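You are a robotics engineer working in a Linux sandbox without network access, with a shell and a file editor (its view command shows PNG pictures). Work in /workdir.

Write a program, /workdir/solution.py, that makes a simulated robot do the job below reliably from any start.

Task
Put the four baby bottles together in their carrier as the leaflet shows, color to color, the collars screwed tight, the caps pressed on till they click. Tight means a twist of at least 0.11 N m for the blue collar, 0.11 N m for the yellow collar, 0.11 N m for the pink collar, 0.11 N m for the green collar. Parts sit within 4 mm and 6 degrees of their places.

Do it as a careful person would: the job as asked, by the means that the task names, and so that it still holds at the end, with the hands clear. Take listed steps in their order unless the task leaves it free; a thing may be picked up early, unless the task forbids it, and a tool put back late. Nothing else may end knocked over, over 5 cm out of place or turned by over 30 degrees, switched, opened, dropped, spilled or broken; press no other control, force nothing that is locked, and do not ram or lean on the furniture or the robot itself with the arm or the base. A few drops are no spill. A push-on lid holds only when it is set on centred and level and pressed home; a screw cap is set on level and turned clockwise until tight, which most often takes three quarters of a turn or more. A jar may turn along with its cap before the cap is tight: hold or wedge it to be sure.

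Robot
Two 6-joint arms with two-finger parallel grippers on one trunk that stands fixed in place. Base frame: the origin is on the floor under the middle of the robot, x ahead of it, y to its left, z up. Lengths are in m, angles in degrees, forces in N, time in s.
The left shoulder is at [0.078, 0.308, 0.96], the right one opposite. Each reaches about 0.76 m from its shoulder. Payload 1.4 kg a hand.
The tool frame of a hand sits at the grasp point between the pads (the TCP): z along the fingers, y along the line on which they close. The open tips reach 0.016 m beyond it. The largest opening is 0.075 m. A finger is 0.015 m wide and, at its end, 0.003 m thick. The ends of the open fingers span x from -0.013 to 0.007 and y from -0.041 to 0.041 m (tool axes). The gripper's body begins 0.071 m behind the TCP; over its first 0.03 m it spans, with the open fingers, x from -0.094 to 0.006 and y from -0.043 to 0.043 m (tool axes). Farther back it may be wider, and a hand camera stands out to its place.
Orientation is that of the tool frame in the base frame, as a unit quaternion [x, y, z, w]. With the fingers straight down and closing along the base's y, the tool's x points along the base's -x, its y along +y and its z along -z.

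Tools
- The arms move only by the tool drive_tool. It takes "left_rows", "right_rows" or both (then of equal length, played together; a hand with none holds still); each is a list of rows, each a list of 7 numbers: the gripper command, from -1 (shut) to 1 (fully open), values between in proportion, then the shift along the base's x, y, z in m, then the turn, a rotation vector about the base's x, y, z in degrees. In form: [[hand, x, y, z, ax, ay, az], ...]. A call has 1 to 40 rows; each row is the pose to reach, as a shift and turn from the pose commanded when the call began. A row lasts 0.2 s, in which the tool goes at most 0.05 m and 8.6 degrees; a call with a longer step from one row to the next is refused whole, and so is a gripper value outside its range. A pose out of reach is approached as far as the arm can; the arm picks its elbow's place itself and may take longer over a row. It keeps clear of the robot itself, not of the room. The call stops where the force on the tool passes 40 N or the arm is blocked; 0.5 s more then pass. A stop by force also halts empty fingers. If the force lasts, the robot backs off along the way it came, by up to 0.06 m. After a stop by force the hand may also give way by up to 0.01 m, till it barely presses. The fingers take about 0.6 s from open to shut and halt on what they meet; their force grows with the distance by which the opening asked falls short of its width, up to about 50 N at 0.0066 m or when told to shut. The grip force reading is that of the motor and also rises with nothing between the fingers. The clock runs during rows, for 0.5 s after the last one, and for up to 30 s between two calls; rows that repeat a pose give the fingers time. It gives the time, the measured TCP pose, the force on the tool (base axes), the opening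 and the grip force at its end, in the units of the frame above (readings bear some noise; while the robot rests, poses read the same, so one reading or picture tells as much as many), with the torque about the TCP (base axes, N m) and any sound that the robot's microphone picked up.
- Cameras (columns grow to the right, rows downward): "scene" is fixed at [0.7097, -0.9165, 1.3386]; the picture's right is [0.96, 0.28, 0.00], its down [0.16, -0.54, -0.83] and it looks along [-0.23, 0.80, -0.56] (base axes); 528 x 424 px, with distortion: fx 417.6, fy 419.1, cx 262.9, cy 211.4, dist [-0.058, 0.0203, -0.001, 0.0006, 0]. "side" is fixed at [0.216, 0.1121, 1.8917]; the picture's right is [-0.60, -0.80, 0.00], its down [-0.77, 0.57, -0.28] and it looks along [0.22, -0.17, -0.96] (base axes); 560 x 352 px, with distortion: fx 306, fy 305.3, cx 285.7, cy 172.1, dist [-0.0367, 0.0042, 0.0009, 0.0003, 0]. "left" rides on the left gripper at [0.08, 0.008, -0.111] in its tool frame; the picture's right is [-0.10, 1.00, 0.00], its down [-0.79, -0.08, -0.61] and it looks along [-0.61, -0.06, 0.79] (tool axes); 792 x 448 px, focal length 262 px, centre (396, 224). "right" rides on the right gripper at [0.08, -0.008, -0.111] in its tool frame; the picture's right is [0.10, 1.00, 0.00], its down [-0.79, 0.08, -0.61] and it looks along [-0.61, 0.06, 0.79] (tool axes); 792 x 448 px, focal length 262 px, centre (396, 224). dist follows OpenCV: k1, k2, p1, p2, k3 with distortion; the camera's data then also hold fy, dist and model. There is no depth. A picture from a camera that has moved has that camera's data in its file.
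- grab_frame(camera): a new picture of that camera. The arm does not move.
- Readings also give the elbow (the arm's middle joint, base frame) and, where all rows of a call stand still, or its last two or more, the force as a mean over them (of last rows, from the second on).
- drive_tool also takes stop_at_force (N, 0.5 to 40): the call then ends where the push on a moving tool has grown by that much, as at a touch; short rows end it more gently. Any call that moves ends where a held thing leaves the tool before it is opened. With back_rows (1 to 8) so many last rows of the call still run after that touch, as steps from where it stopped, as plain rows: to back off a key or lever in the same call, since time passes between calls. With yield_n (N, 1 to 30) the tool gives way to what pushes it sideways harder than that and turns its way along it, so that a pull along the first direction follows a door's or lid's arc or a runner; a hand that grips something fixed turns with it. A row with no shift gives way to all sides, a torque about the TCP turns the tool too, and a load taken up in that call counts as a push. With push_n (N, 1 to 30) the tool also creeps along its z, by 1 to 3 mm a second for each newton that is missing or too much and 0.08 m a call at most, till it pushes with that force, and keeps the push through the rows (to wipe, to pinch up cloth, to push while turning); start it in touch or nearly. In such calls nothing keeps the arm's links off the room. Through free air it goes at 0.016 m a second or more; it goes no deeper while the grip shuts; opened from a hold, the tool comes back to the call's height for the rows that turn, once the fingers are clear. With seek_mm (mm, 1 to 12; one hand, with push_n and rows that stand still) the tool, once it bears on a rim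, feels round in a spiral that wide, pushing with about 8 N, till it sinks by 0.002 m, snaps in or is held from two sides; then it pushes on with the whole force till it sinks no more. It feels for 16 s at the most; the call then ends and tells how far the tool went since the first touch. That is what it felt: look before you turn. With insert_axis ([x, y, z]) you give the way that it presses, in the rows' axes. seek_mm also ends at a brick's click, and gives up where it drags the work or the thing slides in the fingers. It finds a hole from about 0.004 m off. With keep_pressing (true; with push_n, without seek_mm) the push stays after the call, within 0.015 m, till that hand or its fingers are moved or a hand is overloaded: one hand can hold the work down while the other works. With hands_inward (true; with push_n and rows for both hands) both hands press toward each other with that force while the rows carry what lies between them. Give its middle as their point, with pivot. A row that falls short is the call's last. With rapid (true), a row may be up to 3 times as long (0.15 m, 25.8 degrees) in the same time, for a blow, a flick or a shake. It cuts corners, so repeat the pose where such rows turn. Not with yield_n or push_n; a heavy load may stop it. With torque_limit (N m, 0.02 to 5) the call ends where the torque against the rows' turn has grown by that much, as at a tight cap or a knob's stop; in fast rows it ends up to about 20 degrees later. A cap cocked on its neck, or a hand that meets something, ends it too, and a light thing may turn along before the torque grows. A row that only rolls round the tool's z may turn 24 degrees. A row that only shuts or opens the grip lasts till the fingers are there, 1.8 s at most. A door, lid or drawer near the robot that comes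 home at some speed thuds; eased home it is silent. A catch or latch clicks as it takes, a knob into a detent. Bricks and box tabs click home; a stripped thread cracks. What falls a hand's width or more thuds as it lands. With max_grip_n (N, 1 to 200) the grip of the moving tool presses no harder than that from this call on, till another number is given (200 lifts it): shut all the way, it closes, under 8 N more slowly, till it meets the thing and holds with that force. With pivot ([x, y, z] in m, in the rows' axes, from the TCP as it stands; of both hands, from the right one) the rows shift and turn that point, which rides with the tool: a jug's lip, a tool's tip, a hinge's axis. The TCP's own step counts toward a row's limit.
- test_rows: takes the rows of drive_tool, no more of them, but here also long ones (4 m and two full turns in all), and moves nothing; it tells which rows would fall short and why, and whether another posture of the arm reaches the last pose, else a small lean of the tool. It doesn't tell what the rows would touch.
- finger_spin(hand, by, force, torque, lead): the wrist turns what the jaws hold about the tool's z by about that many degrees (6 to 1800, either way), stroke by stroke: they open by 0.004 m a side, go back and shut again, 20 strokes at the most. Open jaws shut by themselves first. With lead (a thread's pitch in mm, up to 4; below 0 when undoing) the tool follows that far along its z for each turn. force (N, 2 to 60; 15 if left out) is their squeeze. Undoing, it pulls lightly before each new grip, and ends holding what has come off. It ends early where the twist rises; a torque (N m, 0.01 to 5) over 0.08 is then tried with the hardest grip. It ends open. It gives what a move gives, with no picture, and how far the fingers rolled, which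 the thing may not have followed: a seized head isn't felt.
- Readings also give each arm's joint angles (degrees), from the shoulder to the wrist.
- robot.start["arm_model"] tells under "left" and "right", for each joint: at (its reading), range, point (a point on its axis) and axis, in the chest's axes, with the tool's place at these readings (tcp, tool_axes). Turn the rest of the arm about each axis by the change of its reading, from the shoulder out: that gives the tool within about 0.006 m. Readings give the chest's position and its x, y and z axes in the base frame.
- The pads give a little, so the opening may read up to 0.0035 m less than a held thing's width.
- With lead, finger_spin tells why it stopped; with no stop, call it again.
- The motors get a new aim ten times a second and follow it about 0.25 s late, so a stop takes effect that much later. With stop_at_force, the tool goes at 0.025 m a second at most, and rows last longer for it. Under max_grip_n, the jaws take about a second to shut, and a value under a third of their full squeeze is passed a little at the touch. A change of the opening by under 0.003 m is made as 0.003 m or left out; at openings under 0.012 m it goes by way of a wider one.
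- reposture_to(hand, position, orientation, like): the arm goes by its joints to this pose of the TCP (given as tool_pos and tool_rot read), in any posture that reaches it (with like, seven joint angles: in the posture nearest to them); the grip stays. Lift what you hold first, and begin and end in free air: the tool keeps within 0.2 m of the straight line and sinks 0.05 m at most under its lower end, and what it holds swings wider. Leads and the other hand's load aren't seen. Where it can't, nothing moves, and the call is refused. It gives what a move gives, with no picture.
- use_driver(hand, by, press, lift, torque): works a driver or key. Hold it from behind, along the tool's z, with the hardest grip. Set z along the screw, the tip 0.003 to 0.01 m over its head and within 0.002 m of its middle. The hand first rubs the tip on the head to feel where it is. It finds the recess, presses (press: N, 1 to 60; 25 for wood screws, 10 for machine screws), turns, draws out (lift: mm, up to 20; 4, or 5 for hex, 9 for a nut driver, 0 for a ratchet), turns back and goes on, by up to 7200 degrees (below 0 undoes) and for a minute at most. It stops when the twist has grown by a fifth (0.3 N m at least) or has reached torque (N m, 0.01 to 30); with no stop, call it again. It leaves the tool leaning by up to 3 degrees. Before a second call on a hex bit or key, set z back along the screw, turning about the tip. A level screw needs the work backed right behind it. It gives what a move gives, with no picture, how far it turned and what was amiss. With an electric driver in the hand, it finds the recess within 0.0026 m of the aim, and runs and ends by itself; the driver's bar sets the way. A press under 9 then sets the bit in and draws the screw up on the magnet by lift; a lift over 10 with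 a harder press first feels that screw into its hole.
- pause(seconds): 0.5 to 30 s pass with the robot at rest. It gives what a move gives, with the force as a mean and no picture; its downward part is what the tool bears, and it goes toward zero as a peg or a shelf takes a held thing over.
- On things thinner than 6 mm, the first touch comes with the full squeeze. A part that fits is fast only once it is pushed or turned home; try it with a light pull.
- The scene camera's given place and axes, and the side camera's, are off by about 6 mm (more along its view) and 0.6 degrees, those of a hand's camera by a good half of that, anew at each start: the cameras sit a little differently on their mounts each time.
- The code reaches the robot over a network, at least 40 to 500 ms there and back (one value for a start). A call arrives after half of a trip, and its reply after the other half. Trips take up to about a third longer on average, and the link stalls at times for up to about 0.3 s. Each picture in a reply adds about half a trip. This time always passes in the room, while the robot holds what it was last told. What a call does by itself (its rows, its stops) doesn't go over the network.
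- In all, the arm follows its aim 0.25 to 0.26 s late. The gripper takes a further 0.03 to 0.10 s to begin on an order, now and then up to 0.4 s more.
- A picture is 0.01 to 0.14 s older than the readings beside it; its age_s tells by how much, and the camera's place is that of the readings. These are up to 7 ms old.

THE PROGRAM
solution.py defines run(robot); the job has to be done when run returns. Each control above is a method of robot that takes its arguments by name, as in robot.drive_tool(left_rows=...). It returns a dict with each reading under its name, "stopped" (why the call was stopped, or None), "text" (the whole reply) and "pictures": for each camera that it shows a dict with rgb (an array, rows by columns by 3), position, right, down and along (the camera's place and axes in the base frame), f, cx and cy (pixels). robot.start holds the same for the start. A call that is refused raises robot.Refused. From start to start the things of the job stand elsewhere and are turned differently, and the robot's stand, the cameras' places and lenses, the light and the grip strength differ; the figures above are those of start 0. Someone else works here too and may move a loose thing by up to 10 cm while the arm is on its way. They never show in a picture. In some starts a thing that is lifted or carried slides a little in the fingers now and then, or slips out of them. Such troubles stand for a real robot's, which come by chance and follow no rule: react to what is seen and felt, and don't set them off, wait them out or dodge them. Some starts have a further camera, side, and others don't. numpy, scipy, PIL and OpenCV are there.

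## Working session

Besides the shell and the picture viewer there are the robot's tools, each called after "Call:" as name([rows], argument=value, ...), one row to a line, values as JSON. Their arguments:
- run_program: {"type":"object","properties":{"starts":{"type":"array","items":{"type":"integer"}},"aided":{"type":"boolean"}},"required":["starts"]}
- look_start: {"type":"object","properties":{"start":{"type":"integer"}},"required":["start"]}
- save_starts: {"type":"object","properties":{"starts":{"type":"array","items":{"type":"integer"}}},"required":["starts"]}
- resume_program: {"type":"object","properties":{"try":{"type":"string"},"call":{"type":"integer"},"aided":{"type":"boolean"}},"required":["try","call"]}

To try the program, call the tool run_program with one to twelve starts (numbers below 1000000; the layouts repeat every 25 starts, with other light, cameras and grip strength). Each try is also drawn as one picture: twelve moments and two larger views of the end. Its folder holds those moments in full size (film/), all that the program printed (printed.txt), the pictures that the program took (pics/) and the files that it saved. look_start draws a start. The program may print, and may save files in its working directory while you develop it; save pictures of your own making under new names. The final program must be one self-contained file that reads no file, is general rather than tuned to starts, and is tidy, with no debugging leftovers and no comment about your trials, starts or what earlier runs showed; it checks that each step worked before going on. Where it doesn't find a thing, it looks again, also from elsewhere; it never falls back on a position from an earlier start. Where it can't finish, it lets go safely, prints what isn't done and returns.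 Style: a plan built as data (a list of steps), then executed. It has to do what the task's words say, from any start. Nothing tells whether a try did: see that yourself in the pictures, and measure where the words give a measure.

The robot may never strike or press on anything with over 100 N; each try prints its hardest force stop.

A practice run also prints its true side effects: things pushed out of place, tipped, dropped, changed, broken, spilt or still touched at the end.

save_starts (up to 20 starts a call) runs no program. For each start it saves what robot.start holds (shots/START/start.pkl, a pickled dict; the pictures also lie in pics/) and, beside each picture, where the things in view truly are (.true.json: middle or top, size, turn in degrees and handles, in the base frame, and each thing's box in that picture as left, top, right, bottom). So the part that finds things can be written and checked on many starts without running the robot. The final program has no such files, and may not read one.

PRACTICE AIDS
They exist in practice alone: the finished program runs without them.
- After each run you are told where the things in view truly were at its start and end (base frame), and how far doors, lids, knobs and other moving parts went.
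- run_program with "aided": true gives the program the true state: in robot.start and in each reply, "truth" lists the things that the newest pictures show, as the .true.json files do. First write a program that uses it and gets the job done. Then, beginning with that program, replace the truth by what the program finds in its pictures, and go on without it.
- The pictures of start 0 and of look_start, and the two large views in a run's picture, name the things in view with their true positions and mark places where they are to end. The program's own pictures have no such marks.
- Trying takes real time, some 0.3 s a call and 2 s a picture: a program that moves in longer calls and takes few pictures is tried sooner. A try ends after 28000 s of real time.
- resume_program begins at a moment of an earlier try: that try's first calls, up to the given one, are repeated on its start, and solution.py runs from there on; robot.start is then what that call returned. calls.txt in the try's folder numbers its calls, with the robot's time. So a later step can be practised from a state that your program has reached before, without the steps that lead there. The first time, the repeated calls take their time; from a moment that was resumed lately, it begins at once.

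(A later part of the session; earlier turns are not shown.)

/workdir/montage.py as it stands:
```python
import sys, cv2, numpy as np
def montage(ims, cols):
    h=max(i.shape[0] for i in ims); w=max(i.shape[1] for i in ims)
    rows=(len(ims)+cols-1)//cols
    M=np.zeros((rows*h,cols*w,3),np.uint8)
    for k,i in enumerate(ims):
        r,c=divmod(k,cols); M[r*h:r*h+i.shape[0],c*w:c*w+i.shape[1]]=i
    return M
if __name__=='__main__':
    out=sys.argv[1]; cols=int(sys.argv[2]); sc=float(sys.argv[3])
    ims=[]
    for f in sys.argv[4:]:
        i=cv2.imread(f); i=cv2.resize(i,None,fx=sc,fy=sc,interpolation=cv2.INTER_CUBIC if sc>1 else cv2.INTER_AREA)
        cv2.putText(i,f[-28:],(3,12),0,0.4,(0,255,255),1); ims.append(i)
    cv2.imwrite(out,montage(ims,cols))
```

```bash
cd /workdir; cat src/j_skills.py src/k_run.py; cat build.py harness.py devrun.py
```

```text
# ---------------------------------------------------------------- skills

# For the left arm (the right one mirrors them): the tool's position, heading, lean and roll.
SURVEY = (((0.30, 0.47, 0.95), 25, 0, 25), ((0.28, 0.51, 0.96), -25, 0, -35), ((0.42, 0.51, 1.06), 65, 25, 80),
          ((0.24, 0.30, 1.00), -20, 30, 95), ((0.34, 0.08, 0.97), -40, 40, 65), ((0.37, 0.21, 0.97), -100, 45, -30),
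          ((0.42, 0.01, 0.96), -90, 20, -10), ((0.49, 0.31, 0.96), -30, 45, -30), ((0.46, 0.01, 1.02), -10, 25, -45),
          ((0.45, 0.05, 0.96), -5, 40, -30), ((0.31, 0.14, 0.98), -15, 45, -85), ((0.44, 0.35, 0.95), 5, 0, -65),
          ((0.42, 0.57, 0.96), 25, 10, -30), ((0.44, 0.58, 0.95), 0, 35, -5))
SQUEEZE = {"carrier": 45, "bottle": 15, "tube": 12, "nipple": 6, "collar": 15, "cap": 12}
MARGINS = np.array([4, 4, 2, 0.5, -1.5, -3]) * MM
THREAD = 720 * DEG
TIGHT = 0.135


class Hands:
    """What the arms can do with the things. Only one arm at a time is away from its parking place."""

    def __init__(self, robot):
        self.arms = [Arm(robot, name) for name in ("left", "right")]
        self.world = Workplace(self.arms)
        self.out, self.margin, self.surveys, self.fetched = None, MARGINS[0], 0, False

    def park(self):
        if self.out:
            self.out.follow(self.world.route(self.out, self.out.parked))
            self.out = None

    def travel(self, arm, pose, opening=None):
        if self.out is not arm:
            self.park()
        q, room = arm.solve(pose)
        if room < -1 * DEG:
            raise Hindered(f"a pose is out of the {arm.name} arm's reach")
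        path, self.out = self.world.route(arm, q), arm
        arm.follow(path, grip=None if opening is None else grip_for(opening))

    def survey(self):
        """Pictures of the whole table from both hands, each time from somewhat other places."""
        views, random = [], np.random.default_rng(self.surveys)
        for arm in sorted(self.arms, key=lambda arm: arm is not self.out):
            for (x, y, z), yaw, pitch, roll in SURVEY:
                pose = tool_pose((x, y * arm.side, z), yaw * arm.side, pitch, roll * arm.side)
                other = nudged(pose, random.uniform([-0.03, -0.04, 0], [0.02, 0.04, 0.02]), random.normal(0, 8 * DEG) * UP)
                with suppress(Hindered):
                    self.travel(arm, other if self.surveys and arm.solve(other)[1] > 0 else pose, FULL_OPEN)
                    views.append(arm.look())
        self.park()
        self.surveys += 1
        return views

    def get_ready(self):
        """Calibrate the arms and find the things."""
        for arm in self.arms:
            arm.follow([arm.parked])
        views = self.survey()
        self.world.learn_room(views, calibrate(self.arms, views))

    def recover(self):
        """After a mishap: get clear, put down what is held, and look the table over."""
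        arm = self.out
        if arm and arm.load and (arm.opening < 3 * MM or arm.opening < arm.width - 12 * MM):
            arm.load.pose, arm.load = None, None
        if arm:
            self.back_off(arm)
        if arm and arm.load:
            self.set_aside(arm)
        self.world.review(self.survey())

    def back_off(self, arm):
        """Raise the hand till it has room; empty fingers open first."""
        if not arm.load and arm.grip < 0:
            arm.open_to(min(arm.opening + 0.012, FULL_OPEN))
        poses = shift(z=np.arange(0, 0.15, 0.01)) @ arm.pose
        q, room = arm.solve(poses)
        reached = np.logical_and.accumulate(np.r_[True, room[1:] > 0])
        top = np.minimum(self.world.travel_room(arm, q[reached]), 0.015).argmax()
        if top:
            arm.follow(q[1:top + 1], 0.4)

    def take(self, move):
        """Look at a thing from close by, grip it and lift it."""
        arm, thing, stop, world = move.arm, move.thing, move.stop, self.world
        self.travel(arm, stop.hover, stop.opening)
        hold, axis = invert(stop.pose) @ thing.pose, thing.pose[:3, 2].copy()
        world.sight(thing, arm.look())
        pose = thing.pose @ invert(hold)
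        if np.linalg.norm(pose[:3, 3] - stop.pose[:3, 3]) > 5 * MM or angle_between(thing.pose[:3, 2], axis) > 6 * DEG:
            world.move(thing, world.grounded(thing))
            raise Hindered(f"the {thing} lies a little differently")
        hover, near = nudged(pose, stop.lane), nudged(pose, 0.012 * unit(stop.lane))
        arm.follow(arm.line(hover) + arm.line(near, hover), 0.45)
        arm.slide(pose, 0.15)
        arm.shut(SQUEEZE[thing.kind])
        if arm.opening < 3 * MM:
            raise Failed(f"the fingers missed the {thing}")
        arm.load, arm.width = thing, move.grasp.width
        arm.hold = shift(*(invert(arm.pose) @ pose)[:3, 3] * [1, 0, 1]) @ hold
        arm.slide(hover, 0.4)
        world.sight_load(arm, arm.look())

    def aim(self, arm, spot):
        """Look at the load and at what it goes onto."""
        view = arm.look()
        self.world.sight_load(arm, view)
        if spot.base:
            self.world.sight(spot.base[0], view)

    def lay(self, arm, spot):
        """Bring the load over a spot, set it down there, let go and draw back."""
        thing = arm.load
        for _ in range(3):
            grasp = Grasp(invert(arm.hold), arm.width)
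            stop = next(filter(None, (stop_at(self.world, arm, thing, spot, grasp, margin)
                                      for margin in self.margin - np.array([0, 2, 4.5]) * MM)), None)
            if stop is None:
                raise Hindered(f"the {thing} cannot be set down as it is held")
            spin = invert(spot.pose) @ stop.pose @ arm.hold
            self.travel(arm, stop.hover)
            self.aim(arm, spot)
            change = invert(stop.pose) @ spot.pose @ spin @ invert(arm.hold)
            if np.linalg.norm(change[:3, 3]) < 5 * MM and np.linalg.norm(rotvec_of(change)) < 4 * DEG:
                break
        way = unit(stop.lane)

        def tool(height):
            return nudged(spot.pose @ spin @ invert(arm.hold), way * height)

        top = np.linalg.norm(stop.lane)
        entry = min(top, DEPTHS[thing.kind][1] * MM) if spot.base else 0.01
        arm.follow(arm.line(tool(top)) + arm.line(tool(entry), tool(top)), 0.35)
        if spot.base:
            self.insert(arm, spot, tool, entry)
        else:
            arm.slide(tool(-2 * MM), 0.12, learn=False)
        pose = arm.pose
        arm.open_to(stop.opening)
        thing.pose, arm.load = spot.pose @ spin, None
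        arm.slide(nudged(pose, stop.lane), 0.4)

    def insert(self, arm, spot, tool, entry):
        """Lower the load onto its seat, stirring it a little where it catches."""
        def seated():
            return (invert(spot.pose) @ arm.pose @ arm.hold)[2, 3] < 2.2 * MM

        for _ in range(3):
            self.aim(arm, spot)
            arm.settle(tool(entry), tries=2, onward=tool(0))
            arm.slide(tool(-4 * MM), 0.12, learn=False)
            for radius in (1.5 * MM, 3 * MM):
                if not seated():
                    circle = shift(*radius * np.array([np.cos(STIR), np.sin(STIR)])) @ tool(-5 * MM)
                    arm.follow(arm.solve(np.r_[circle, [tool(-5 * MM)]])[0], 0.04, learn=False)
            if seated():
                return
            arm.slide(tool(entry), 0.25, learn=False)
        raise Failed(f"the {arm.load} does not go onto its seat")

    def set_aside(self, arm):
        """Put the load down wherever there is room."""
        thing = arm.load
        for margin in MARGINS[1::2]:
            for _, spot in resting_spots(self.world, thing):
                if stop_at(self.world, arm, thing, spot, Grasp(invert(arm.hold), arm.width), margin):
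                    self.margin = margin
                    return self.lay(arm, spot)
        raise Failed(f"there is no room to put down the {thing}")

    def shunt(self, move, spot):
        """Put a thing down somewhere else, and see how it came to rest."""
        self.take(move)
        self.lay(move.arm, spot)
        self.world.sight(move.thing, move.arm.look())
        self.world.move(move.thing, self.world.grounded(move.thing))

    def fetch(self, kind, colour):
        """Stand the carrier where both arms work on it well."""
        world = self.world
        if world.carrier.pose is None:
            raise Failed("the carrier is not to be seen")
        present = carrier_costs(world, world.carrier, world.carrier.pose[None])[0]
        for cost, spot in carrier_spots(world, world.carrier):
            move = cheapest_move(world, [world.carrier], spot, self.margin) if cost < present - 1.5 else None
            if move:
                return self.shunt(move, spot)
        if present > 8:
            raise Hindered("the carrier cannot be brought within reach")

    def put(self, kind, colour):
        """Put a part on its seat, if need be after laying it down in a handier way."""
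        world, seat = self.world, self.world.seat(kind, colour)
        parts = [part for part in world.loose(kind, colour) if part.pose is not None]
        if not parts:
            raise Failed(f"no {kind} for the {colour} bottle is to be seen")
        move = cheapest_move(world, parts, seat, self.margin)
        if move is None or move.cost > 7:
            options = (option for part in parts for option in islice(shunts(world, part, seat, self.margin), 8))
            first, spot, onward = min(options, key=lambda option: option[0].cost + min(option[2], 20),
                                      default=(None, None, None))
            if first and (move is None or max(first.cost, onward) < move.cost - 1.5):
                self.shunt(first, spot)
                move = cheapest_move(world, [first.thing], seat, self.margin)
        if move is None:
            raise Hindered(f"no grasp brings the {kind} to the {colour} bottle")
        self.take(move)
        self.lay(move.arm, seat)
        view = move.arm.look()
        world.sight(seat.base[0], view)
        if not world.sits(move.thing, colour, [view]):
            raise Failed(f"the {move.thing} does not sit right")
        world.stacks[colour].append(move.thing)

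    def stroke(self, collar, colour):
        """The arm, and the tool's poses on the bottle, for the longest clockwise turn of a collar."""
        world, options = self.world, []
        stack = world.stacks[colour]
        for arm, lean in product(self.arms, (0, 7.5, 15, 22.5)):
            grip = leaning(lean, (SEATS["collar"][1] - 1 + 5.9 * np.sin(lean * DEG)) * MM)
            poses = turn(2, -np.arange(60) * 6 * DEG) @ grip
            q, room = arm.solve(stack[0].pose @ poses)
            clear, ground = world.clearance(arm, q, 0.06, collar, stack)
            good = (room > 3 * DEG) & (np.minimum(clear, ground) > self.margin - 3 * MM)
            good &= arm.solve(stack[0].pose @ shift(z=0.03) @ poses)[1] > 0
            runs = [np.logical_and.accumulate(np.roll(good, -first)).sum() for first in range(60)]
            options.append((max(runs) - lean / 2, arm, np.roll(poses, -np.argmax(runs), 0)[:max(runs)]))
        _, arm, poses = max(options, key=itemgetter(0))
        if len(poses) < 7:
            raise Hindered(f"no hand has room to turn the {collar}")
        return arm, poses

    def screw(self, kind, colour):
        """Turn a collar till it is tight; pushing down, and at last sideways, keeps the bottle from turning along."""
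        world = self.world
        bottle, collar = world.stacks[colour][0], world.stacks[colour][PARTS.index(kind)]
        arm, poses = self.stroke(collar, colour)
        hover = self.over(arm, collar, bottle, poses[len(poses) // 2:][:1], 0.06)
        poses, push = bottle.pose @ poses, -20 * UP
        arm.slide(poses[len(poses) // 2], 0.3)
        arm.follow(arm.solve(poses[len(poses) // 2::-1])[0])
        wedge = world.carrier.pose[:3, 0] * np.sign((world.carrier.middle - bottle.middle) @ world.carrier.pose[:3, 0])
        turned, idle, twist = 0.0, [], 0.0
        while twist < TIGHT and turned < 2.5 * THREAD:
            arm.shut(30)
            arm.bear(poses[[0] * 4], np.outer([0.35, 0.7, 1, 1], push))
            twists = []
            for first in range(0, len(poses) - 1, 6):
                part = poses[first:first + 7]
                late = turned > THREAD + 60 * DEG
                push = -28 * UP + 6 * wedge if late else -20 * UP
                arm.bear(np.r_[part, part[-1:]], push)
                turned += 6 * DEG * (len(part) - 1)
                (twists if late else idle).append(arm.moment[2])
                twist = np.mean(twists[-3:]) - np.median(idle[:10]) if len(twists) >= 3 else 0.0
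                if twist >= TIGHT:
                    break
            arm.bear(part[[-1] * 4], np.outer([0.65, 0.3, 0, 0], push))
            arm.open_to(0.06)
            back = poses[:first + len(part)][::-1] if twist < TIGHT else None
            if back is not None and turned < 2.5 * THREAD:
                arm.follow(arm.solve(back)[0])
        here = first + len(part) - 1
        way = np.linspace(here, len(poses) // 2, abs(here - len(poses) // 2) + 1).astype(int)
        arm.follow(arm.solve(poses[way])[0])
        arm.slide(nudged(poses[way[-1]], hover), 0.4)
        self.confirm(arm, collar, colour, twist >= TIGHT)

    def over(self, arm, part, bottle, poses, opening):
        """Come to hover over a part on a bottle, and look; returns the lane."""
        spot = Spot(invert(bottle.pose) @ part.pose, [bottle, *self.world.riders(bottle), self.world.carrier])
        for lane in (0.07, 0.06, 0.05, 0.04, 0.03):
            if arm.solve(nudged(bottle.pose @ poses[0], lane * UP))[1] > 0:
                break
        self.travel(arm, nudged(bottle.pose @ poses[0], lane * UP), opening)
        self.world.sight(bottle, arm.look())
        return lane * UP

    def confirm(self, arm, part, colour, felt):
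        """Note a part as fast if it was felt or heard to be and is seen at home."""
        world, view = self.world, arm.look()
        world.fast.add(part)
        part.pose = world.seat(part.kind, colour, True).pose
        world.sight(world.stacks[colour][0], view)
        if not (felt and world.sits(part, colour, [view])):
            world.fast.discard(part)
            part.pose = world.seat(part.kind, colour).pose
            raise Hindered(f"the {part} is not fast")

    def press(self, kind, colour):
        """Press on the middle of a cap with the fingertips till it clicks."""
        world, options = self.world, []
        bottle, cap = world.stacks[colour][0], world.stacks[colour][PARTS.index(kind)]
        for arm, lean in product(self.arms, np.arange(0, 38, 7.5)):
            poses = (shift(z=SEATS["cap"][0] * MM + cap.shape.height) @ SPINS @ turn(1, np.pi - lean * DEG)
                     @ shift(-6 * MM * (lean > 0), 0, -16.5 * MM))
            costs = np.maximum(*(reach_costs(world, arm, bottle.pose @ shift(z=z) @ poses)[1] for z in (0, 0.03)))
            clear = world.clearance(arm, arm.solve(bottle.pose @ poses)[0], 0.01, cap, world.stacks[colour])[0]
            costs += (lean / 30) ** 2 + np.where(clear > self.margin, 0, np.inf)
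            options.append((costs.min(), arm, poses[costs.argmin()]))
        cost, arm, pose = min(options, key=itemgetter(0))
        if np.isinf(cost):
            raise Hindered(f"no hand has room to press the {cap}")
        hover = self.over(arm, cap, bottle, pose[None], 0.03)
        pose = bottle.pose @ pose
        arm.slide(nudged(pose, 8 * MM * UP), 0.35, grip=grip_for(0.01))
        arm.slide(pose, 0.1)
        arm.heard = ""
        for force in (22, 31):
            if not arm.heard:
                arm.bear(np.array([pose] * 8), np.outer(np.minimum(np.linspace(0.3, 1.3, 8), 1), -force * UP))
        arm.bear(np.array([pose] * 4), np.outer([14, 7, 0, 0], -UP))
        arm.slide(nudged(pose, hover), 0.35, grip=grip_for(0.06))
        self.confirm(arm, cap, colour, "snap" in arm.heard or "click" in arm.heard)


STIR = np.linspace(0, 2 * np.pi, 9)


# ---------------------------------------------------------------- the plan

@dataclass(frozen=True)
class Step:
    """A skill of Hands and what it is used on."""
    action: str
    kind: str
    colour: str

    def __str__(self):
        return f"{self.action} the {self.kind}" + (f" ({self.colour})" if self.colour else "")


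# The leaflet's order. Within one kind of part the colours may come in any order.
PLAN = [Step("fetch", "carrier", "")] + [
    Step(action, kind, colour)
    for kind, actions in (("bottle", ["put"]), ("tube", ["put"]), ("nipple", ["put"]),
                          ("collar", ["put", "screw"]), ("cap", ["put", "press"]))
    for colour in COLOURS for action in actions]
TRIES = 8


def state_of(step, hands):
    """Whether a step is "done", "ready" or still "waiting" for an earlier one."""
    world = hands.world
    if step.action == "fetch":
        return "done" if hands.fetched else "ready"
    stack, place = world.stacks[step.colour], PARTS.index(step.kind)
    if step.action != "put":
        return "waiting" if len(stack) <= place else "done" if stack[place] in world.fast else "ready"
    if len(stack) > place:
        return "done"
    return "ready" if len(stack) == place and (step.kind != "cap" or stack[-1] in world.fast) else "waiting"


def work(hands):
    """Take the steps in their order; one that fails is tried again after the others of its kind."""
    failures, refusals = Counter(), Counter()
    while due := [step for step in PLAN if state_of(step, hands) == "ready" and failures[step] < TRIES]:
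        step = min((step for step in due if step.kind == due[0].kind), key=failures.__getitem__)
        hands.margin = MARGINS[min(failures[step], len(MARGINS) - 1)]
        try:
            getattr(hands, step.action)(step.kind, step.colour)
            hands.fetched = True
        except Failed as trouble:
            print(f"{step}: {trouble}")
            failures[step] += 1
            if not isinstance(trouble, Hindered) or any(arm.load for arm in hands.arms):
                hands.recover()


def run(robot):
    hands = Hands(robot)
    try:
        hands.get_ready()
        work(hands)
        hands.park()
    except (Failed, robot.Refused) as trouble:
        print(f"Giving up: {trouble}")
    undone = [str(step) for step in PLAN if state_of(step, hands) != "done"]
    print("Not done: " + "; ".join(undone) if undone else "All four bottles are put together.")
"""build.py final | dev [RUN CALL]"""
import sys,base64,pickle,os
MODS=[m[:-3] for m in sorted(os.listdir('src')) if m[1]=='_' and m.endswith('.py')]
if __name__=='__main__':
    s=''.join(open(f'src/{m}.py').read() for m in MODS)
    if sys.argv[1]!='final':
        s+=open('harness.py').read()
        if len(sys.argv)>2:
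            C=pickle.load(open(f'runs/{sys.argv[2]}/ckpt.pkl','rb')); n=int(sys.argv[3])
            s+='\nRESUME=(%d,base64.b64decode(%r))\n'%(n,base64.b64encode(C[n]))
        else: s+='\nRESUME=None\n'
        s+=open(sys.argv[1]+'.py').read()
    open('solution.py','w').write(s)

# ---- dev harness
import pickle,time,io,zlib,base64
np.set_printoptions(precision=1,suppress=True,linewidth=170)
PICS=[];REPLIES=[];CKPT={};DETAIL=[]
def dumps(obj):
    G=globals()
    class P(pickle.Pickler):
        def persistent_id(s,o):
            if type(o).__name__ in('Spy','FakeRobot','Robot'): return 'ROBOT'
            if isinstance(o,type) and G.get(o.__name__) is o and o.__module__==Thing.__module__: return o.__name__
    b=io.BytesIO(); P(b).dump(obj); return zlib.compress(b.getvalue(),1)
def loads(data,robot):
    G=globals()
    class U(pickle.Unpickler):
        def persistent_load(s,n): return robot if n=='ROBOT' else G[n]
    return U(io.BytesIO(zlib.decompress(data))).load()

class Spy:
    def __init__(s,r,n=0): s.r=r; s.start=r.start; s.Refused=r.Refused; s.n=n; s.truth=r.start.get('truth',[]); s.t=0
    def __getattr__(s,name):
        def f(**k):
            s.n+=1; o=getattr(s.r,name)(**k)
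            if o.get('truth'): s.truth=o['truth']
            if name!='grab_frame':
                s.t=o.get('time_s',s.t); o.pop('pictures',None)
                REPLIES.append((s.n,name,k,{a:b for a,b in o.items() if a!='truth'}))
                extra=[l for l in o['text'].split('\n') if not l.startswith(('left_','right_','time_s','chest','stops so far')) and 'joints allow a turn' not in l]
                if any(extra): say('   ##',' | '.join(extra)[:300])
            return o
        return f
R=H=None; _print=print
def say(*a): DETAIL.append(f'{R.n} t{R.t:.0f} p{len(PICS)-1} '+' '.join(map(str,a)))
def print(*a): say('!!',*a); _print(f'{R.n} p{len(PICS)-1}',*a)
def true_of(th):
    c=[t for t in R.truth if th.kind in t['name'].split()[-1] and (th.colour not in COLOURS or th.colour in t['name'])]
    if not c or th.pose is None: return ''
    m=th.middle+(th.kind=='carrier')*.015*UP; t=min(c,key=lambda t:np.linalg.norm(m-t['centre'])); d=(m-t['centre'])*1e3
    return f" T{d} tilt {th.tilt/DEG:.0f}/{t['tilt']}" if np.linalg.norm(d)<40 or th.colour in COLOURS else ' T?'
def wrap(cls,name):
    def deco(g):
        f=getattr(cls,name); setattr(cls,name,lambda *a,**k:g(f,*a,**k))
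    return deco
def snap(): return [(t.kind,t.colour,t.pose.copy()) for t in H.world.things if t.pose is not None]
@wrap(Arm,'look')
def _(f,a):
    v=f(a); PICS.append(dict(hand=a.name,angles=v.angles,opening=v.opening,pose=v.pose,mount=a.mount,note='',things=[],n=R.n,truth=R.truth,focal=v.focal,all=snap(),fits=[])); return v
@wrap(Workplace,'fit')
def _(f,w,th,views,leeway,moves):
    t0=time.process_time(); o=f(w,th,views,leeway,moves); new=replace(th,pose=o.pose); held=any(a.load is th for a in w.arms); P=PICS[-1]
    R3=views[0].tool[:3,:3].T if held else np.eye(3)
    say(f"   {'hold' if held else 'sight'} {th} s{o.support:.2f} n{o.edges} p{paint_match(new,views,w.standing(th))[0]:.2f} d{R3@(new.middle-th.middle)*1e3} a{angle_between(new.pose[:3,2],th.pose[:3,2])/DEG:.1f}"+true_of(new)+(' MULTI' if time.process_time()-t0>.25 else ''))
    P['fits'].append(dict(thing=(th.kind,th.colour,th.pose.copy()),riders=[(t.kind,t.colour,t.pose.copy()) for t in w.riders(th)],pose=o.pose,support=o.support,held=held))
    P['things']+=[(t.kind,t.colour,o.pose@invert(th.pose)@t.pose) for t in [th,*w.riders(th)]]; P['note']+=f'{th.kind[:3]}{o.support:.2f} '; return o
@wrap(Workplace,'sits')
def _(f,w,part,colour,views):
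    seat=w.seat(part.kind,colour,part in w.fast).pose; tr=replace(part,pose=seat); O=w.standing(part); V=best_views(tr,views,O,6)
    fit=fit_edges(tr,V,O,[2*MM]*3+[3*DEG]*3,3,9); tr.pose=fit.pose; miss=apply(invert(seat)@fit.pose,part.shape.middle)-part.shape.middle
    o=f(w,part,colour,views); say(f'   sits {part} {o} s{fit.support:.2f} n{fit.edges} miss{miss*1e3} a{angle_between(fit.pose[:3,2],seat[:3,2])/DEG:.1f}'+true_of(tr))
    PICS[-1]['things'].insert(0,(part.kind,part.colour,fit.pose)); PICS[-1]['note']+=f'sits{o}'; return o
@wrap(Workplace,'locate')
def _(f,w,views):
    lost=[t for t in w.things if t.pose is None]; f(w,views)
    say('located',[f'{t} {"NONE" if t.pose is None else np.round(t.middle*1e3)}' for t in lost if len(lost)<15 or t.pose is None])
@wrap(Arm,'shut')
def _(f,a,force): f(a,force); say(f'   shut {a.opening*1e3:.1f} f{a.reply[a.name+"_grasp_force"]} z{a.pose[2,3]*1e3:.1f}')
@wrap(Arm,'bear')
def _(f,a,P,F): f(a,P,F); say(f'   bear {np.reshape(F,(-1,3))[-1]} F{a.force} Mz{a.moment[2]:.2f} d{(a.pose[:3,3]-P[-1][:3,3])*1e3}')
@wrap(Arm,'slide')
def _(f,a,goal,speed=.5,**k):
    f(a,goal,speed,**k)
    if speed<.16: say(f'   slid miss{(a.pose[:3,3]-goal[:3,3])*1e3} F{a.force}')
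@wrap(Hands,'take')
def _(f,h,m): say(f'  take {m.thing} {m.arm.name} cost{m.cost:.1f} w{m.grasp.width*1e3:.0f} lean{np.arctan2(m.grasp.pose[0,2],-m.grasp.pose[2,2])/DEG:.0f} at{m.thing.middle*1e3} tilt{m.thing.tilt/DEG:.0f} lane{m.stop.lane*1e3} open{m.stop.opening*1e3:.0f}'); f(h,m)
@wrap(Hands,'lay')
def _(f,h,a,spot): say(f'  lay {a.load} at{spot.pose[:3,3]*1e3}'); f(h,a,spot)
def ckpt(h,label): CKPT[R.n]=dumps(h); say('CKPT',label)
for _n in('fetch','put','screw','press'):
    @wrap(Hands,_n)
    def _(f,h,kind,colour,_n=_n):
        ckpt(h,f'{_n} {kind} {colour}')
        if R.n>=STOP_AT or (_n,kind) == STOP_STEP: raise KeyboardInterrupt
        f(h,kind,colour)
@wrap(Hands,'recover')
def _(f,h): say('RECOVER'); f(h)
STOP_AT=1500; STOP_STEP=None
_run=run; _Hands=Hands
def run(robot):
    global R,H,Hands
    R=Spy(robot,RESUME[0] if RESUME else 0)
    if RESUME: H=loads(RESUME[1],R); H.get_ready=lambda:None
    else: H=_Hands(R)
    class Fake:
        def __new__(c,r): return H
    if RESUME: del H.get_ready; _Hands.get_ready=lambda s:None
    global dumps; d0=dumps
    def dumps(o):
        global Hands
        Hands=_Hands; return d0(o)
    Hands=Fake
    try: _run(R)
    except KeyboardInterrupt: pass
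    finally:
        _print(f'calls {R.n} t{R.t:.0f} cpu {time.process_time():.0f}')
        pickle.dump((PICS,REPLIES),open('log.pkl','wb')); pickle.dump(CKPT,open('ckpt.pkl','wb')); open('detail.txt','w').write('\n'.join(DETAIL)+'\n')
```

```bash
cd /workdir; cut -c1-220 runs/023_start111/detail.txt | head -170; cat pics.py dry.py
```

```text
60 t96 p27 located []
60 t96 p27 CKPT fetch carrier 
60 t96 p27   take white carrier right cost0.5 w63 lean0 at[486.2 -22.7 743. ] tilt0 lane[ 0.  0. 48.] open75
62 t130 p28    sight white carrier s0.50 n840 p0.97 d[ 1.4  0.9 -0.4] a1.0 T[ 1.6  1.2 -0.4] tilt 1/0
64 t134 p28    slid miss[-1.9 -2.7 -1.2] F[0.1 0.8 2.8]
65 t135 p28    shut 63.6 f45.5 z765.4
67 t137 p29    hold white carrier s0.43 n735 p0.98 d[-1.2  0.2 -1.3] a2.3 T[1.7 0.4 1.5] tilt 3/1 MULTI
67 t137 p29   lay white carrier at[ 364. -106.  740.]
69 t142 p30    hold white carrier s0.46 n740 p0.90 d[0.  0.1 0.3] a0.2 T[1.7 0.5 0.1] tilt 1/2 MULTI
71 t147 p30    slid miss[-1.9 -2.3  3.9] F[-2.6 -3.1 -0.1]
74 t151 p31    sight white carrier s0.55 n864 p0.99 d[-3.3 -3.9 -0.9] a1.2 T[ 0.7  0.1 -0.9] tilt 1/0
74 t151 p31 CKPT put bottle blue
74 t151 p31   take blue bottle left cost0.0 w53 lean0 at[353.7 284.  807.9] tilt0 lane[ 0.  0. 64.] open69
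77 t157 p32    sight blue bottle s0.74 n222 p0.09 d[ 0.2 -0.5 -1.8] a0.5 T[-0.1 -0.5 -1.9] tilt 1/0
79 t161 p32    slid miss[-0.7 -0.5  0. ] F[ 0.  -0.4  1.2]
80 t164 p32    shut 51.5 f15.9 z828.6
82 t166 p33    hold blue bottle s0.69 n198 p0.81 d[-1.   0.4  0.3] a0.8 T[-1.7  0.1 -2. ] tilt 2/1
82 t166 p33   lay blue bottle at[322.2   6.9 750. ]
84 t171 p34    hold blue bottle s0.63 n199 p0.85 d[-0.1 -0.1  0.1] a0.1 T[-1.2  0.8 -1. ] tilt 0/1
84 t171 p34    sight white carrier s0.68 n249 p0.03 d[-0.7 -0.5 -0.3] a0.6 T[-0.  -0.4 -0.3] tilt 1/0
86 t173 p35    hold blue bottle s0.62 n199 p0.85 d[ 0.6 -0.  -0.1] a0.5 T[-0.6 -0.9 -0.2] tilt 1/1
86 t173 p35    sight white carrier s0.65 n202 p0.05 d[ 0.4 -1.8  0.5] a0.3 T[ 0.3 -2.2  0.2] tilt 1/0
89 t180 p35    slid miss[-0.6  2.2  5.3] F[-0.5  0.1  3.9]
92 t184 p36    sight white carrier s0.58 n605 p0.82 d[ 1.   2.1 -0.2] a0.1 T[ 1.3 -0.1 -0. ] tilt 1/0
92 t184 p36    sits blue bottle True s0.69 n196 miss[-1.4 -0.7  2.2] a0.6 T[-0.4  0.6  0.1] tilt 0/0
92 t184 p36 CKPT put bottle yellow
92 t184 p36   take yellow bottle left cost0.1 w53 lean23 at[608.5 206.3 807.8] tilt0 lane[ 0.  0. 64.] open69
94 t188 p37    sight yellow bottle s0.68 n225 p0.91 d[ 3.9 -0.7  1.4] a0.3 T[ 3.4 -0.4  1.2] tilt 0/0
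96 t192 p37    slid miss[-3.4  0.2 -1. ] F[ 3.  -1.6 -0.7]
97 t194 p37    shut 51.5 f15.4 z834.6
99 t196 p38    hold yellow bottle s0.65 n197 p0.92 d[0.3 0.1 0.2] a0.4 T[ 4.7 -0.3  1.1] tilt 1/1
99 t196 p38   lay yellow bottle at[348.3 -71.1 749.3]
101 t200 p39    hold yellow bottle s0.62 n198 p0.93 d[ 0.2 -0.  -0.2] a0.1 T[-0.7 -0.7  0.7] tilt 0/1
101 t200 p39    sight white carrier s0.53 n196 p0.07 d[-0.7 -1.1  0.8] a0.6 T[ 0.6 -1.2  0.8] tilt 1/0
103 t202 p40    hold yellow bottle s0.64 n186 p0.93 d[ 0.   0.1 -0.1] a0.2 T[ 1.1  0.  -0.7] tilt 1/0
103 t202 p40    sight white carrier s0.53 n189 p0.06 d[ 1.   1.  -0.5] a0.2 T[ 1.6 -0.2  0.2] tilt 1/0
106 t209 p40    slid miss[-1.2 -1.3  4.5] F[ 0.7 -0.1  4.8]
109 t213 p41    sight white carrier s0.58 n393 p0.49 d[-1.3 -0.3 -0.1] a0.1 T[ 0.3 -0.5  0.1] tilt 1/0
109 t213 p41    sits yellow bottle True s0.68 n202 miss[-0.5 -0.2  0.9] a0.5 T[-0.2 -0.1  0.2] tilt 1/0
109 t213 p41 CKPT put bottle pink
109 t213 p41   take pink bottle left cost0.1 w53 lean23 at[476.5 304.2 807.9] tilt0 lane[ 0.  0. 64.] open69
111 t218 p42    sight pink bottle s0.68 n228 p0.84 d[ 0.5 -0.2 -1.3] a0.7 T[-0.   1.  -1.4] tilt 1/0
113 t222 p42    slid miss[ 0.1  0.2 -0.3] F[-0.1  0.1  1.3]
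114 t225 p42    shut 51.5 f15.5 z829.6
116 t227 p43    hold pink bottle s0.62 n195 p0.91 d[-1.4  0.2  0.8] a0.3 T[-0.5  0.8 -2.1] tilt 1/0
116 t227 p43   lay pink bottle at[ 373.  -149.4  750.8]
118 t231 p44    hold pink bottle s0.54 n195 p0.93 d[ 0.1 -0.3 -0.2] a0.2 T[-0.3 -0.3  0.7] tilt 1/0
118 t231 p44    sight white carrier s0.63 n233 p0.19 d[-0.1  0.2  0.9] a0.5 T[ 0.2 -0.3  1.1] tilt 1/0
120 t233 p45    hold pink bottle s0.57 n188 p0.93 d[ 0.   0.1 -0. ] a0.1 T[ 1.4 -0.2  1.3] tilt 1/0
120 t233 p45    sight white carrier s0.65 n214 p0.39 d[1.2 0.9 0.2] a0.1 T[1.4 0.6 1.3] tilt 0/0
123 t240 p45    slid miss[ 0.1 -1.   3.6] F[ 0.6 -1.6  4.6]
126 t244 p46    sight white carrier s0.61 n225 p0.97 d[-0.6  0.1  0. ] a0.2 T[0.8 0.8 1.3] tilt 0/0
126 t244 p46    sits pink bottle True s0.70 n203 miss[-0.2  0.9 -0. ] a0.4 T[0.5 0.6 1.3] tilt 1/0
126 t244 p46 CKPT put bottle green
126 t244 p46   take green bottle right cost0.2 w53 lean30 at[379.4 187.5 807.9] tilt0 lane[ 0.  0. 64.] open69
129 t255 p47    sight green bottle s0.69 n214 p0.88 d[ 0.7 -0.2 -2. ] a0.6 T[ 0.1  0.3 -2.2] tilt 1/0
131 t259 p47    slid miss[-0.2  0.7 -0.7] F[-0.1  0.7  3. ]
132 t262 p47    shut 52.6 f10.2 z822.6
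134 t264 p48    hold green bottle s0.60 n150 p0.86 d[-1.  -0.2  1. ] a0.8 T[ 0.7  0.4 -2.9] tilt 2/2
134 t264 p48   lay green bottle at[ 399.6 -225.9  751.8]
136 t268 p49    hold green bottle s0.55 n153 p0.88 d[-0.2  0.4  0.6] a0.4 T[ 0.5  0.4 -0.6] tilt 2/2
136 t268 p49    sight white carrier s0.54 n1118 p0.82 d[ 0.2 -0.9 -1.8] a0.3 T[ 1.  -0.1 -0.5] tilt 0/0
138 t271 p50    hold green bottle s0.57 n155 p0.88 d[-0.   0.2  0.2] a0.2 T[ 0.8  2.1 -1. ] tilt 0/1
138 t271 p50    sight white carrier s0.57 n1064 p0.80 d[-0.8  0.5 -0.3] a0.2 T[ 0.2  0.4 -0.8] tilt 0/0
141 t278 p50    slid miss[ 0.8 -0.2  2.9] F[-0.7  0.5  3.5]
144 t282 p51    sight white carrier s0.55 n967 p0.88 d[-0.1  0.4 -0.5] a0.3 T[ 0.1  0.7 -1.2] tilt 1/0
144 t282 p51    sits green bottle True s0.72 n198 miss[ 0.7 -0.3 -0.2] a0.4 T[-0.3  0.5 -0.5] tilt 1/0
144 t282 p51 CKPT put tube blue
144 t282 p51   take teal tube left cost1.8 w20 lean60 at[615.4 111.7 758.4] tilt79 lane[ 0.  0. 56.] open36
147 t289 p52    sight teal tube s0.07 n149 p0.01 d[-0.1  1.4  0. ] a0.9 T[0.4 2.1 0.4] tilt 78/79
147 t289 p52 !! put the tube (blue): the teal tube is not where it was
147 t289 p52 RECOVER
206 t386 p80    sits blue bottle True s0.57 n1068 miss[ 0.6 -0.9 -1.2] a0.8 T[-0.5 -1.4 -1.3] tilt 1/0
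206 t386 p80    sits yellow bottle True s0.54 n1035 miss[-0.9  0.1 -1.5] a0.5 T[-0.2  0.6 -1.6] tilt 1/0
206 t386 p80    sits pink bottle True s0.52 n996 miss[-1.1  1.  -1. ] a0.8 T[-0.5  1.3 -1.1] tilt 1/0
206 t386 p80    sits green bottle True s0.55 n1051 miss[ 0.6 -1.2 -0.3] a0.6 T[-0.3  0.2 -0.4] tilt 1/0
206 t386 p80 located []
206 t386 p80 CKPT put tube yellow
206 t386 p80   take teal tube left cost1.7 w20 lean60 at[614.4 111.1 758.4] tilt77 lane[ 0.  0. 56.] open36
208 t401 p81    sight teal tube s0.48 n168 p0.51 d[ 5.8  0.8 -0.3] a3.4 T[5.3 0.9 0.1] tilt 79/79
208 t401 p81 !! put the tube (yellow): the teal tube lies a little differently
208 t401 p81 CKPT put tube pink
208 t401 p81   take teal tube left cost2.0 w20 lean68 at[620.3 111.9 758.4] tilt79 lane[ 0.  0. 56.] open36
210 t403 p82    sight teal tube s0.77 n142 p0.92 d[ 4.2 -2.5  0.2] a0.8 T[ 9.4 -1.6  0.6] tilt 79/79
212 t407 p82    slid miss[0.9 0.  0.6] F[ 4.6 -0.5  1.5]
213 t409 p82    shut 18.0 f13.3 z776.7
215 t411 p83    hold teal tube s0.76 n121 p0.80 d[-1.   1.3  0.6] a1.4 T[10.3 -1.8  1.7] tilt 79/78
215 t411 p83   lay teal tube at[ 373.5 -146.7  768.4]
217 t417 p84    hold teal tube s0.70 n119 p0.70 d[ 0.1 -0.  -0.1] a0.1 T[-0.5 -0.1  0.7] tilt 0/0
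217 t417 p84    sight pink bottle s0.00 n0 p0.00 d[-0.  0.  0.] a0.0 T[-0.5  1.3 -0.2] tilt 0/0
217 t417 p84 !! put the tube (pink): the pink bottle is not where it was
217 t417 p84 RECOVER
217 t417 p84   lay teal tube at[447.1 -64.2 743.7]
219 t423 p85    hold teal tube s0.73 n121 p0.72 d[-0.1 -0.   0.1] a0.3 T[ 9.1 -3.6  0.2] tilt 82/82
221 t427 p85    slid miss[ 1.7 -0.1  2.6] F[0.3 0.1 1.4]
281 t525 p113    sits blue bottle True s0.57 n666 miss[-0.7 -0.6 -1.3] a1.4 T[-0.3 -0.7 -1.1] tilt 1/0
281 t525 p113    sits yellow bottle True s0.53 n626 miss[ 0.2 -0.1 -0.6] a1.0 T[ 0.  -0.8 -0.5] tilt 1/0
281 t525 p113    sits pink bottle True s0.56 n852 miss[-0.8 -0.1 -0.2] a0.5 T[-1.7  0.7 -0.1] tilt 0/0
281 t525 p113    sits green bottle True s0.57 n855 miss[ 1.5 -1.9  0.1] a0.8 T[-1.2 -0.4  0.2] tilt 1/0
281 t525 p113 located []
281 t525 p113 CKPT put tube green
281 t525 p113   take teal tube left cost2.2 w20 lean90 at[523.3 210.2 760.7] tilt82 lane[ 0.  0. 40.] open36
283 t537 p114    sight teal tube s0.41 n121 p0.25 d[ 1.4 -1.1 -0.1] a3.8 T[ 0.6 -0.9 -0.3] tilt 86/82
283 t537 p114 !! put the tube (green): a straight move leaves the arm's reach
283 t537 p114 CKPT put tube blue
283 t537 p114   take teal tube left cost2.1 w20 lean-30 at[384.5  94.  757.2] tilt77 lane[ 0.  0. 56.] open29
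285 t541 p115    sight teal tube s0.66 n137 p0.59 d[-0.6 -1.2 -3.1] a0.6 T[-1.  -0.1 -1.9] tilt 77/77
287 t546 p115    slid miss[ 2.4 -3.8  0.7] F[-0.6  2.   2.8]
288 t548 p115    shut 18.3 f12.5 z773.8
290 t550 p116    hold teal tube s0.71 n51 p0.31 d[-2.8  0.3  4.3] a0.5 T[ 1.5 -1.1 -2.7] tilt 76/76
290 t550 p116   lay teal tube at[320.7   7.3 768.3]
292 t556 p117    hold teal tube s0.65 n51 p0.62 d[-0.1  0.   0.5] a0.2 T[-2.5  0.5 -1.2] tilt 0/1
292 t556 p117    sight blue bottle s0.28 n15 p1.01 d[-11.8  -1.4   0. ] a0.1 T[-12.1  -2.1  -0.5] tilt 0/0
292 t556 p117 !! put the tube (blue): the blue bottle is not where it was
292 t556 p117 RECOVER
292 t556 p117   lay teal tube at[ 544.2 -184.9  743.7]
294 t563 p118    hold teal tube s0.69 n51 p0.23 d[-0.3  0.2  0.2] a0.3 T[ 0.5 -3.5  0.1] tilt 82/81
296 t567 p118    slid miss[ 1.6 -0.6  1.4] F[-2.1  1.7  2.1]
356 t665 p146    sits blue bottle False s0.27 n200 miss[-2.3 -0.3 -5.2] a0.2 T[ 1.1 -5.9 -2.9] tilt 0/0
356 t665 p146    sits yellow bottle False s0.35 n220 miss[ 0.6  0.  -4.1] a2.5 T[ 0.8 -4.3 -2. ] tilt 3/0
356 t665 p146    sits pink bottle False s0.39 n206 miss[ 0.4  0.2 -6.3] a1.7 T[-1.6  0.2 -4.4] tilt 2/0
356 t665 p146    sits green bottle False s0.21 n232 miss[ 1.3 -0.2 -5.9] a1.8 T[-1.3  4.5 -4.1] tilt 2/0
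356 t665 p146 located ['blue bottle [320.   7. 807.]', 'yellow bottle [347. -70. 807.]', 'pink bottle [ 373. -148.  808.]', 'green bottle [ 398. -227.  808.]']
356 t665 p146 CKPT put bottle blue
356 t665 p146   take blue bottle right cost0.0 w53 lean0 at[320.3   7.3 807.1] tilt0 lane[ 0.  0. 64.] open69
358 t699 p147    sight blue bottle s0.67 n199 p0.09 d[-0.   0.6  0.1] a0.2 T[-0.8 -0.1 -1.8] tilt 0/0
360 t703 p147    slid miss[-0.7 -1.1 -0.9] F[-0.7  0.6  1.1]
361 t705 p147    shut 51.7 f8.8 z827.4
363 t707 p148    hold blue bottle s0.65 n191 p0.78 d[-1.6 -0.1  0.5] a0.9 T[ 0.  -0.3 -1.8] tilt 1/1
363 t707 p148   lay blue bottle at[323.3   0.1 749.7]
365 t710 p149    hold blue bottle s0.69 n191 p0.78 d[ 0.2  0.  -0.1] a0.1 T[-1.   0.7 -1.1] tilt 1/1
365 t710 p149    sight white carrier s0.29 n162 p0.83 d[-0.1 -1.6 -0. ] a0.2 T[-0.2 -2.1 -0.2] tilt 0/0 MULTI
365 t710 p149 !! put the bottle (blue): the white carrier is not where it was
365 t710 p149 RECOVER
365 t710 p149   lay blue bottle at[428.  20. 740.]
367 t715 p150    hold blue bottle s0.58 n190 p0.76 d[-0.5 -0.2  0.1] a0.5 T[ 0.8  0.3 -0.4] tilt 1/0
369 t719 p150    slid miss[-1.5 -1.6  1.2] F[3.9 1.4 3.5]
429 t818 p178 located []
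429 t818 p178 CKPT put bottle yellow
429 t818 p178   take yellow bottle left cost1.2 w37 lean30 at[347.  -69.4 807.2] tilt0 lane[ 0.  0. 64.] open53
431 t843 p179    sight yellow bottle s0.66 n205 p0.85 d[-0.5  0.3  0.9] a0.3 T[-0.6  0.8 -0.9] tilt 0/0
433 t847 p179    slid miss[-0.1 -0.5  0.4] F[-0.4 -0.6  1.6]
434 t850 p179    shut 36.3 f9.9 z871.3
436 t852 p180    hold yellow bottle s0.60 n193 p0.95 d[-2.7  0.8  0.3] a1.2 T[-0.1  1.4 -0.6] tilt 1/1
436 t852 p180   lay yellow bottle at[351.6 -80.8 747.8]
438 t855 p181    hold yellow bottle s0.60 n192 p0.96 d[ 0.1 -0.  -0.4] a0.1 T[-0.9  1.6 -0.1] tilt 8/9
438 t855 p181    sight white carrier s0.71 n116 p1.01 d[ 4.3  1.7 -0. ] a0.9 T[ 4.9  2.7 -0.8] tilt 1/0
438 t855 p181 !! put the bottle (yellow): the yellow bottle cannot be set down as it is held
438 t855 p181 RECOVER
439 t857 p181   lay yellow bottle at[400. 220. 749.]
441 t863 p182    hold yellow bottle s0.69 n193 p0.92 d[-0.1  0.2  0.6] a0.5 T[-0.1  1.3 -1.1] tilt 0/1
443 t867 p182    slid miss[-0.  -0.9  0.5] F[-1.3  0.6  2.1]
503 t963 p210 located ['blue bottle [770. -19. 799.]', 'pink bottle NONE', 'green bottle NONE', 'teal tube NONE', 'teal tube NONE']
503 t963 p210 CKPT put bottle pink
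503 t963 p210 !! put the bottle (pink): no bottle for the pink bottle is to be seen
503 t963 p210 RECOVER
561 t1086 p238 located ['blue bottle NONE', 'pink bottle NONE', 'green bottle NONE', 'teal tube NONE', 'teal tube NONE']
561 t1086 p238 CKPT put bottle green
561 t1086 p238 !! put the bottle (green): no bottle for the green bottle is to be seen
561 t1086 p238 RECOVER
"""pics.py RUN OUT half size idx... : zoomed overlay of logged shots around their things (half<=0 whole picture)"""
from dev import *
from build import MODS
from montage import montage
import cv2
L=lib(*MODS,'debug')
def load(run):
    P,R=pickle.load(open(f'runs/{run}/log.pkl','rb')); F=sorted((f for f in glob.glob(f'runs/{run}/pics/*.png') if not f.split('/')[-1].startswith('000_')),key=lambda f:int(f.split('/')[-1].split('_')[0]))[-len(P):]
    for e,f in zip(P,F): e['file']=f
    return P,R
def view(e):
    a=L.Arm(FakeRobot(0),e['hand']); a.mount=e['mount']
    return L.View(a,cv2.imread(e['file'])[...,::-1].copy(),e['focal'],np.array([395.5,223.5]),e['angles'],e['opening'],e['pose'])
if __name__=='__main__':
  P,R=load(sys.argv[1]); half,size=float(sys.argv[3]),int(sys.argv[4]); idx=[]
  for x in sys.argv[5:]: idx+=list(range(int(x.split('-')[0]),int(x.split('-')[-1])+1))
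  ims=[]
  for i in idx:
    e=P[i]; v=view(e); T=[L.Thing(*x) for x in e['things']]; c=T[0].middle if T else v.tool[:3,3]
    im=L.overlay(v,T,c,half,size) if half>0 else cv2.resize(v.rgb[...,::-1],(size,size*448//792)); cv2.putText(im,f"{i} {e['note']}",(3,14),0,.45,(0,255,255),1); ims.append(im)
  cv2.imwrite(sys.argv[2],montage(ims,max(1,1600//size)))
"""kinematic dry run over dev worlds: dry.py [-v] idx..."""
from dev import *
from build import MODS
import io,contextlib
L=lib(*MODS,'debug'); from lib import *
exec(open('harness.py').read(),L.__dict__)
VERB='-v' in sys.argv; G=types.SimpleNamespace(t=0,calls=0,looks=0,s='',width=0,turn=0)
def send(a,commands,grips=None,**o):
    grips=np.broadcast_to(a.grip if grips is None else grips,len(commands)); G.t+=.2*len(commands)+.9; G.calls+=1
    P=forward(a.nominal_root,np.array([a.command,*commands]))
    assert np.linalg.norm(np.diff(P[:,:3,3],axis=0),axis=1).max()<.05 and np.linalg.norm(rotvec_of(P[1:]@invert(P[:-1])),axis=1).max()<8.6*DEG
    for c in commands: a.reading=np.clip(a.reading,c-FRICTION_LAG,c+FRICTION_LAG)
    a.command=np.array(commands[-1]); a.grip=float(grips[-1]); a.opening=G.width if a.grip==-1 else (a.grip+1)/2*FULL_OPEN
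Arm.send=send
def look(a): G.looks+=1; G.t+=.3
Arm.look=look
_bear=Arm.bear
def bear(a,P,F):
    _bear(a,P,0*np.asarray(F)); a.moment=np.array([0,0,.3 if np.linalg.norm(np.reshape(F,(-1,3))[-1])>25 else .05]); a.heard='snap'
Arm.bear=bear
Workplace.sight=Workplace.sight_load=Workplace.review=lambda *a:None
def sits(w,part,colour,views): part.pose=w.seat(part.kind,colour,part in w.fast).pose; return True
Workplace.sits=sits
Hands.survey=lambda h:h.park()
_take=Hands.take
def take(h,m):
    G.width=m.grasp.width; lean=np.arctan2(m.grasp.pose[0,2],-m.grasp.pose[2,2])/DEG
    G.s+=f' {m.thing.kind[:3]}{m.arm.name[0].upper()}{m.cost:.1f}'+(f'/{lean:.0f}°' if abs(lean)>20 else '')+(f'/w{m.grasp.width*1e3:.0f}' if m.thing.kind in ZONES and abs(m.grasp.width*1e3-ZONES[m.thing.kind][0][0])>1 else ''); _take(h,m)
Hands.take=take
_shunt=Hands.shunt
def shunt(h,m,spot): G.s+=' ['; _shunt(h,m,spot); G.s+=f' ->{spot.pose[0,3]:.2f},{spot.pose[1,3]:.2f} t{m.thing.tilt/DEG:.0f}]'
Hands.shunt=shunt
_stroke=Hands.stroke
def stroke(h,*a): o=_stroke(h,*a); G.width=.048; G.s+=f' S{o[0].name[0].upper()}{len(o[1])*6}'; return o
Hands.stroke=stroke
def pr(*a): G.s+=' !!'+' '.join(map(str,a))+'!!'
L.print=pr
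def setup(p):
    r=FakeRobot(layout(p)); r.Refused=ZeroDivisionError; W=L.loads(open(f'runs/{p}/world.pkl','rb').read(),r); h=Hands(r); h.arms=W.arms; h.world=W; h.fetched=False
    W.cluttered=W.clutter.query(W.floor+.03*UP,distance_upper_bound=.04)[0]<1
    for a in h.arms:
        a.reading=a.parked-a.offset; a.command=a.reading.copy(); a.moment=np.zeros(3)
    for t in W.parts: t.pose=W.grounded(t)
    return h
if __name__=='__main__':
  from maps import draw
  import cv2
  for i in [int(x) for x in sys.argv[1:] if x[0]!='-']:
    p=DEV[i]; h=setup(p); W=h.world; G.t=G.calls=G.looks=0; G.s=''; t0=time.time()
    im=[draw(L,W.things,str(layout(p)))]
    if '-c' in sys.argv:
        c0=carrier_costs(W,W.carrier,W.carrier.pose[None])[0]
        try: h.fetch('carrier','')
        except Failed as e: pr(e)
        G.s+=f' cost {c0:.1f}->{carrier_costs(W,W.carrier,W.carrier.pose[None])[0]:.1f} {reaches(W,apply(W.carrier.pose,W.carrier.shape.places))}'.replace('\n','')
        cv2.imwrite(f'tmp/m{i:02d}.png',draw(L,W.things,str(layout(p))))
    else:
        try: work(h)
        except Exception as e:
            import traceback; traceback.print_exc()
    print(f'L{layout(p)} cpu{time.time()-t0:.0f} t{G.t:.0f} calls{G.calls} looks{G.looks}:',G.s,flush=True)
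```

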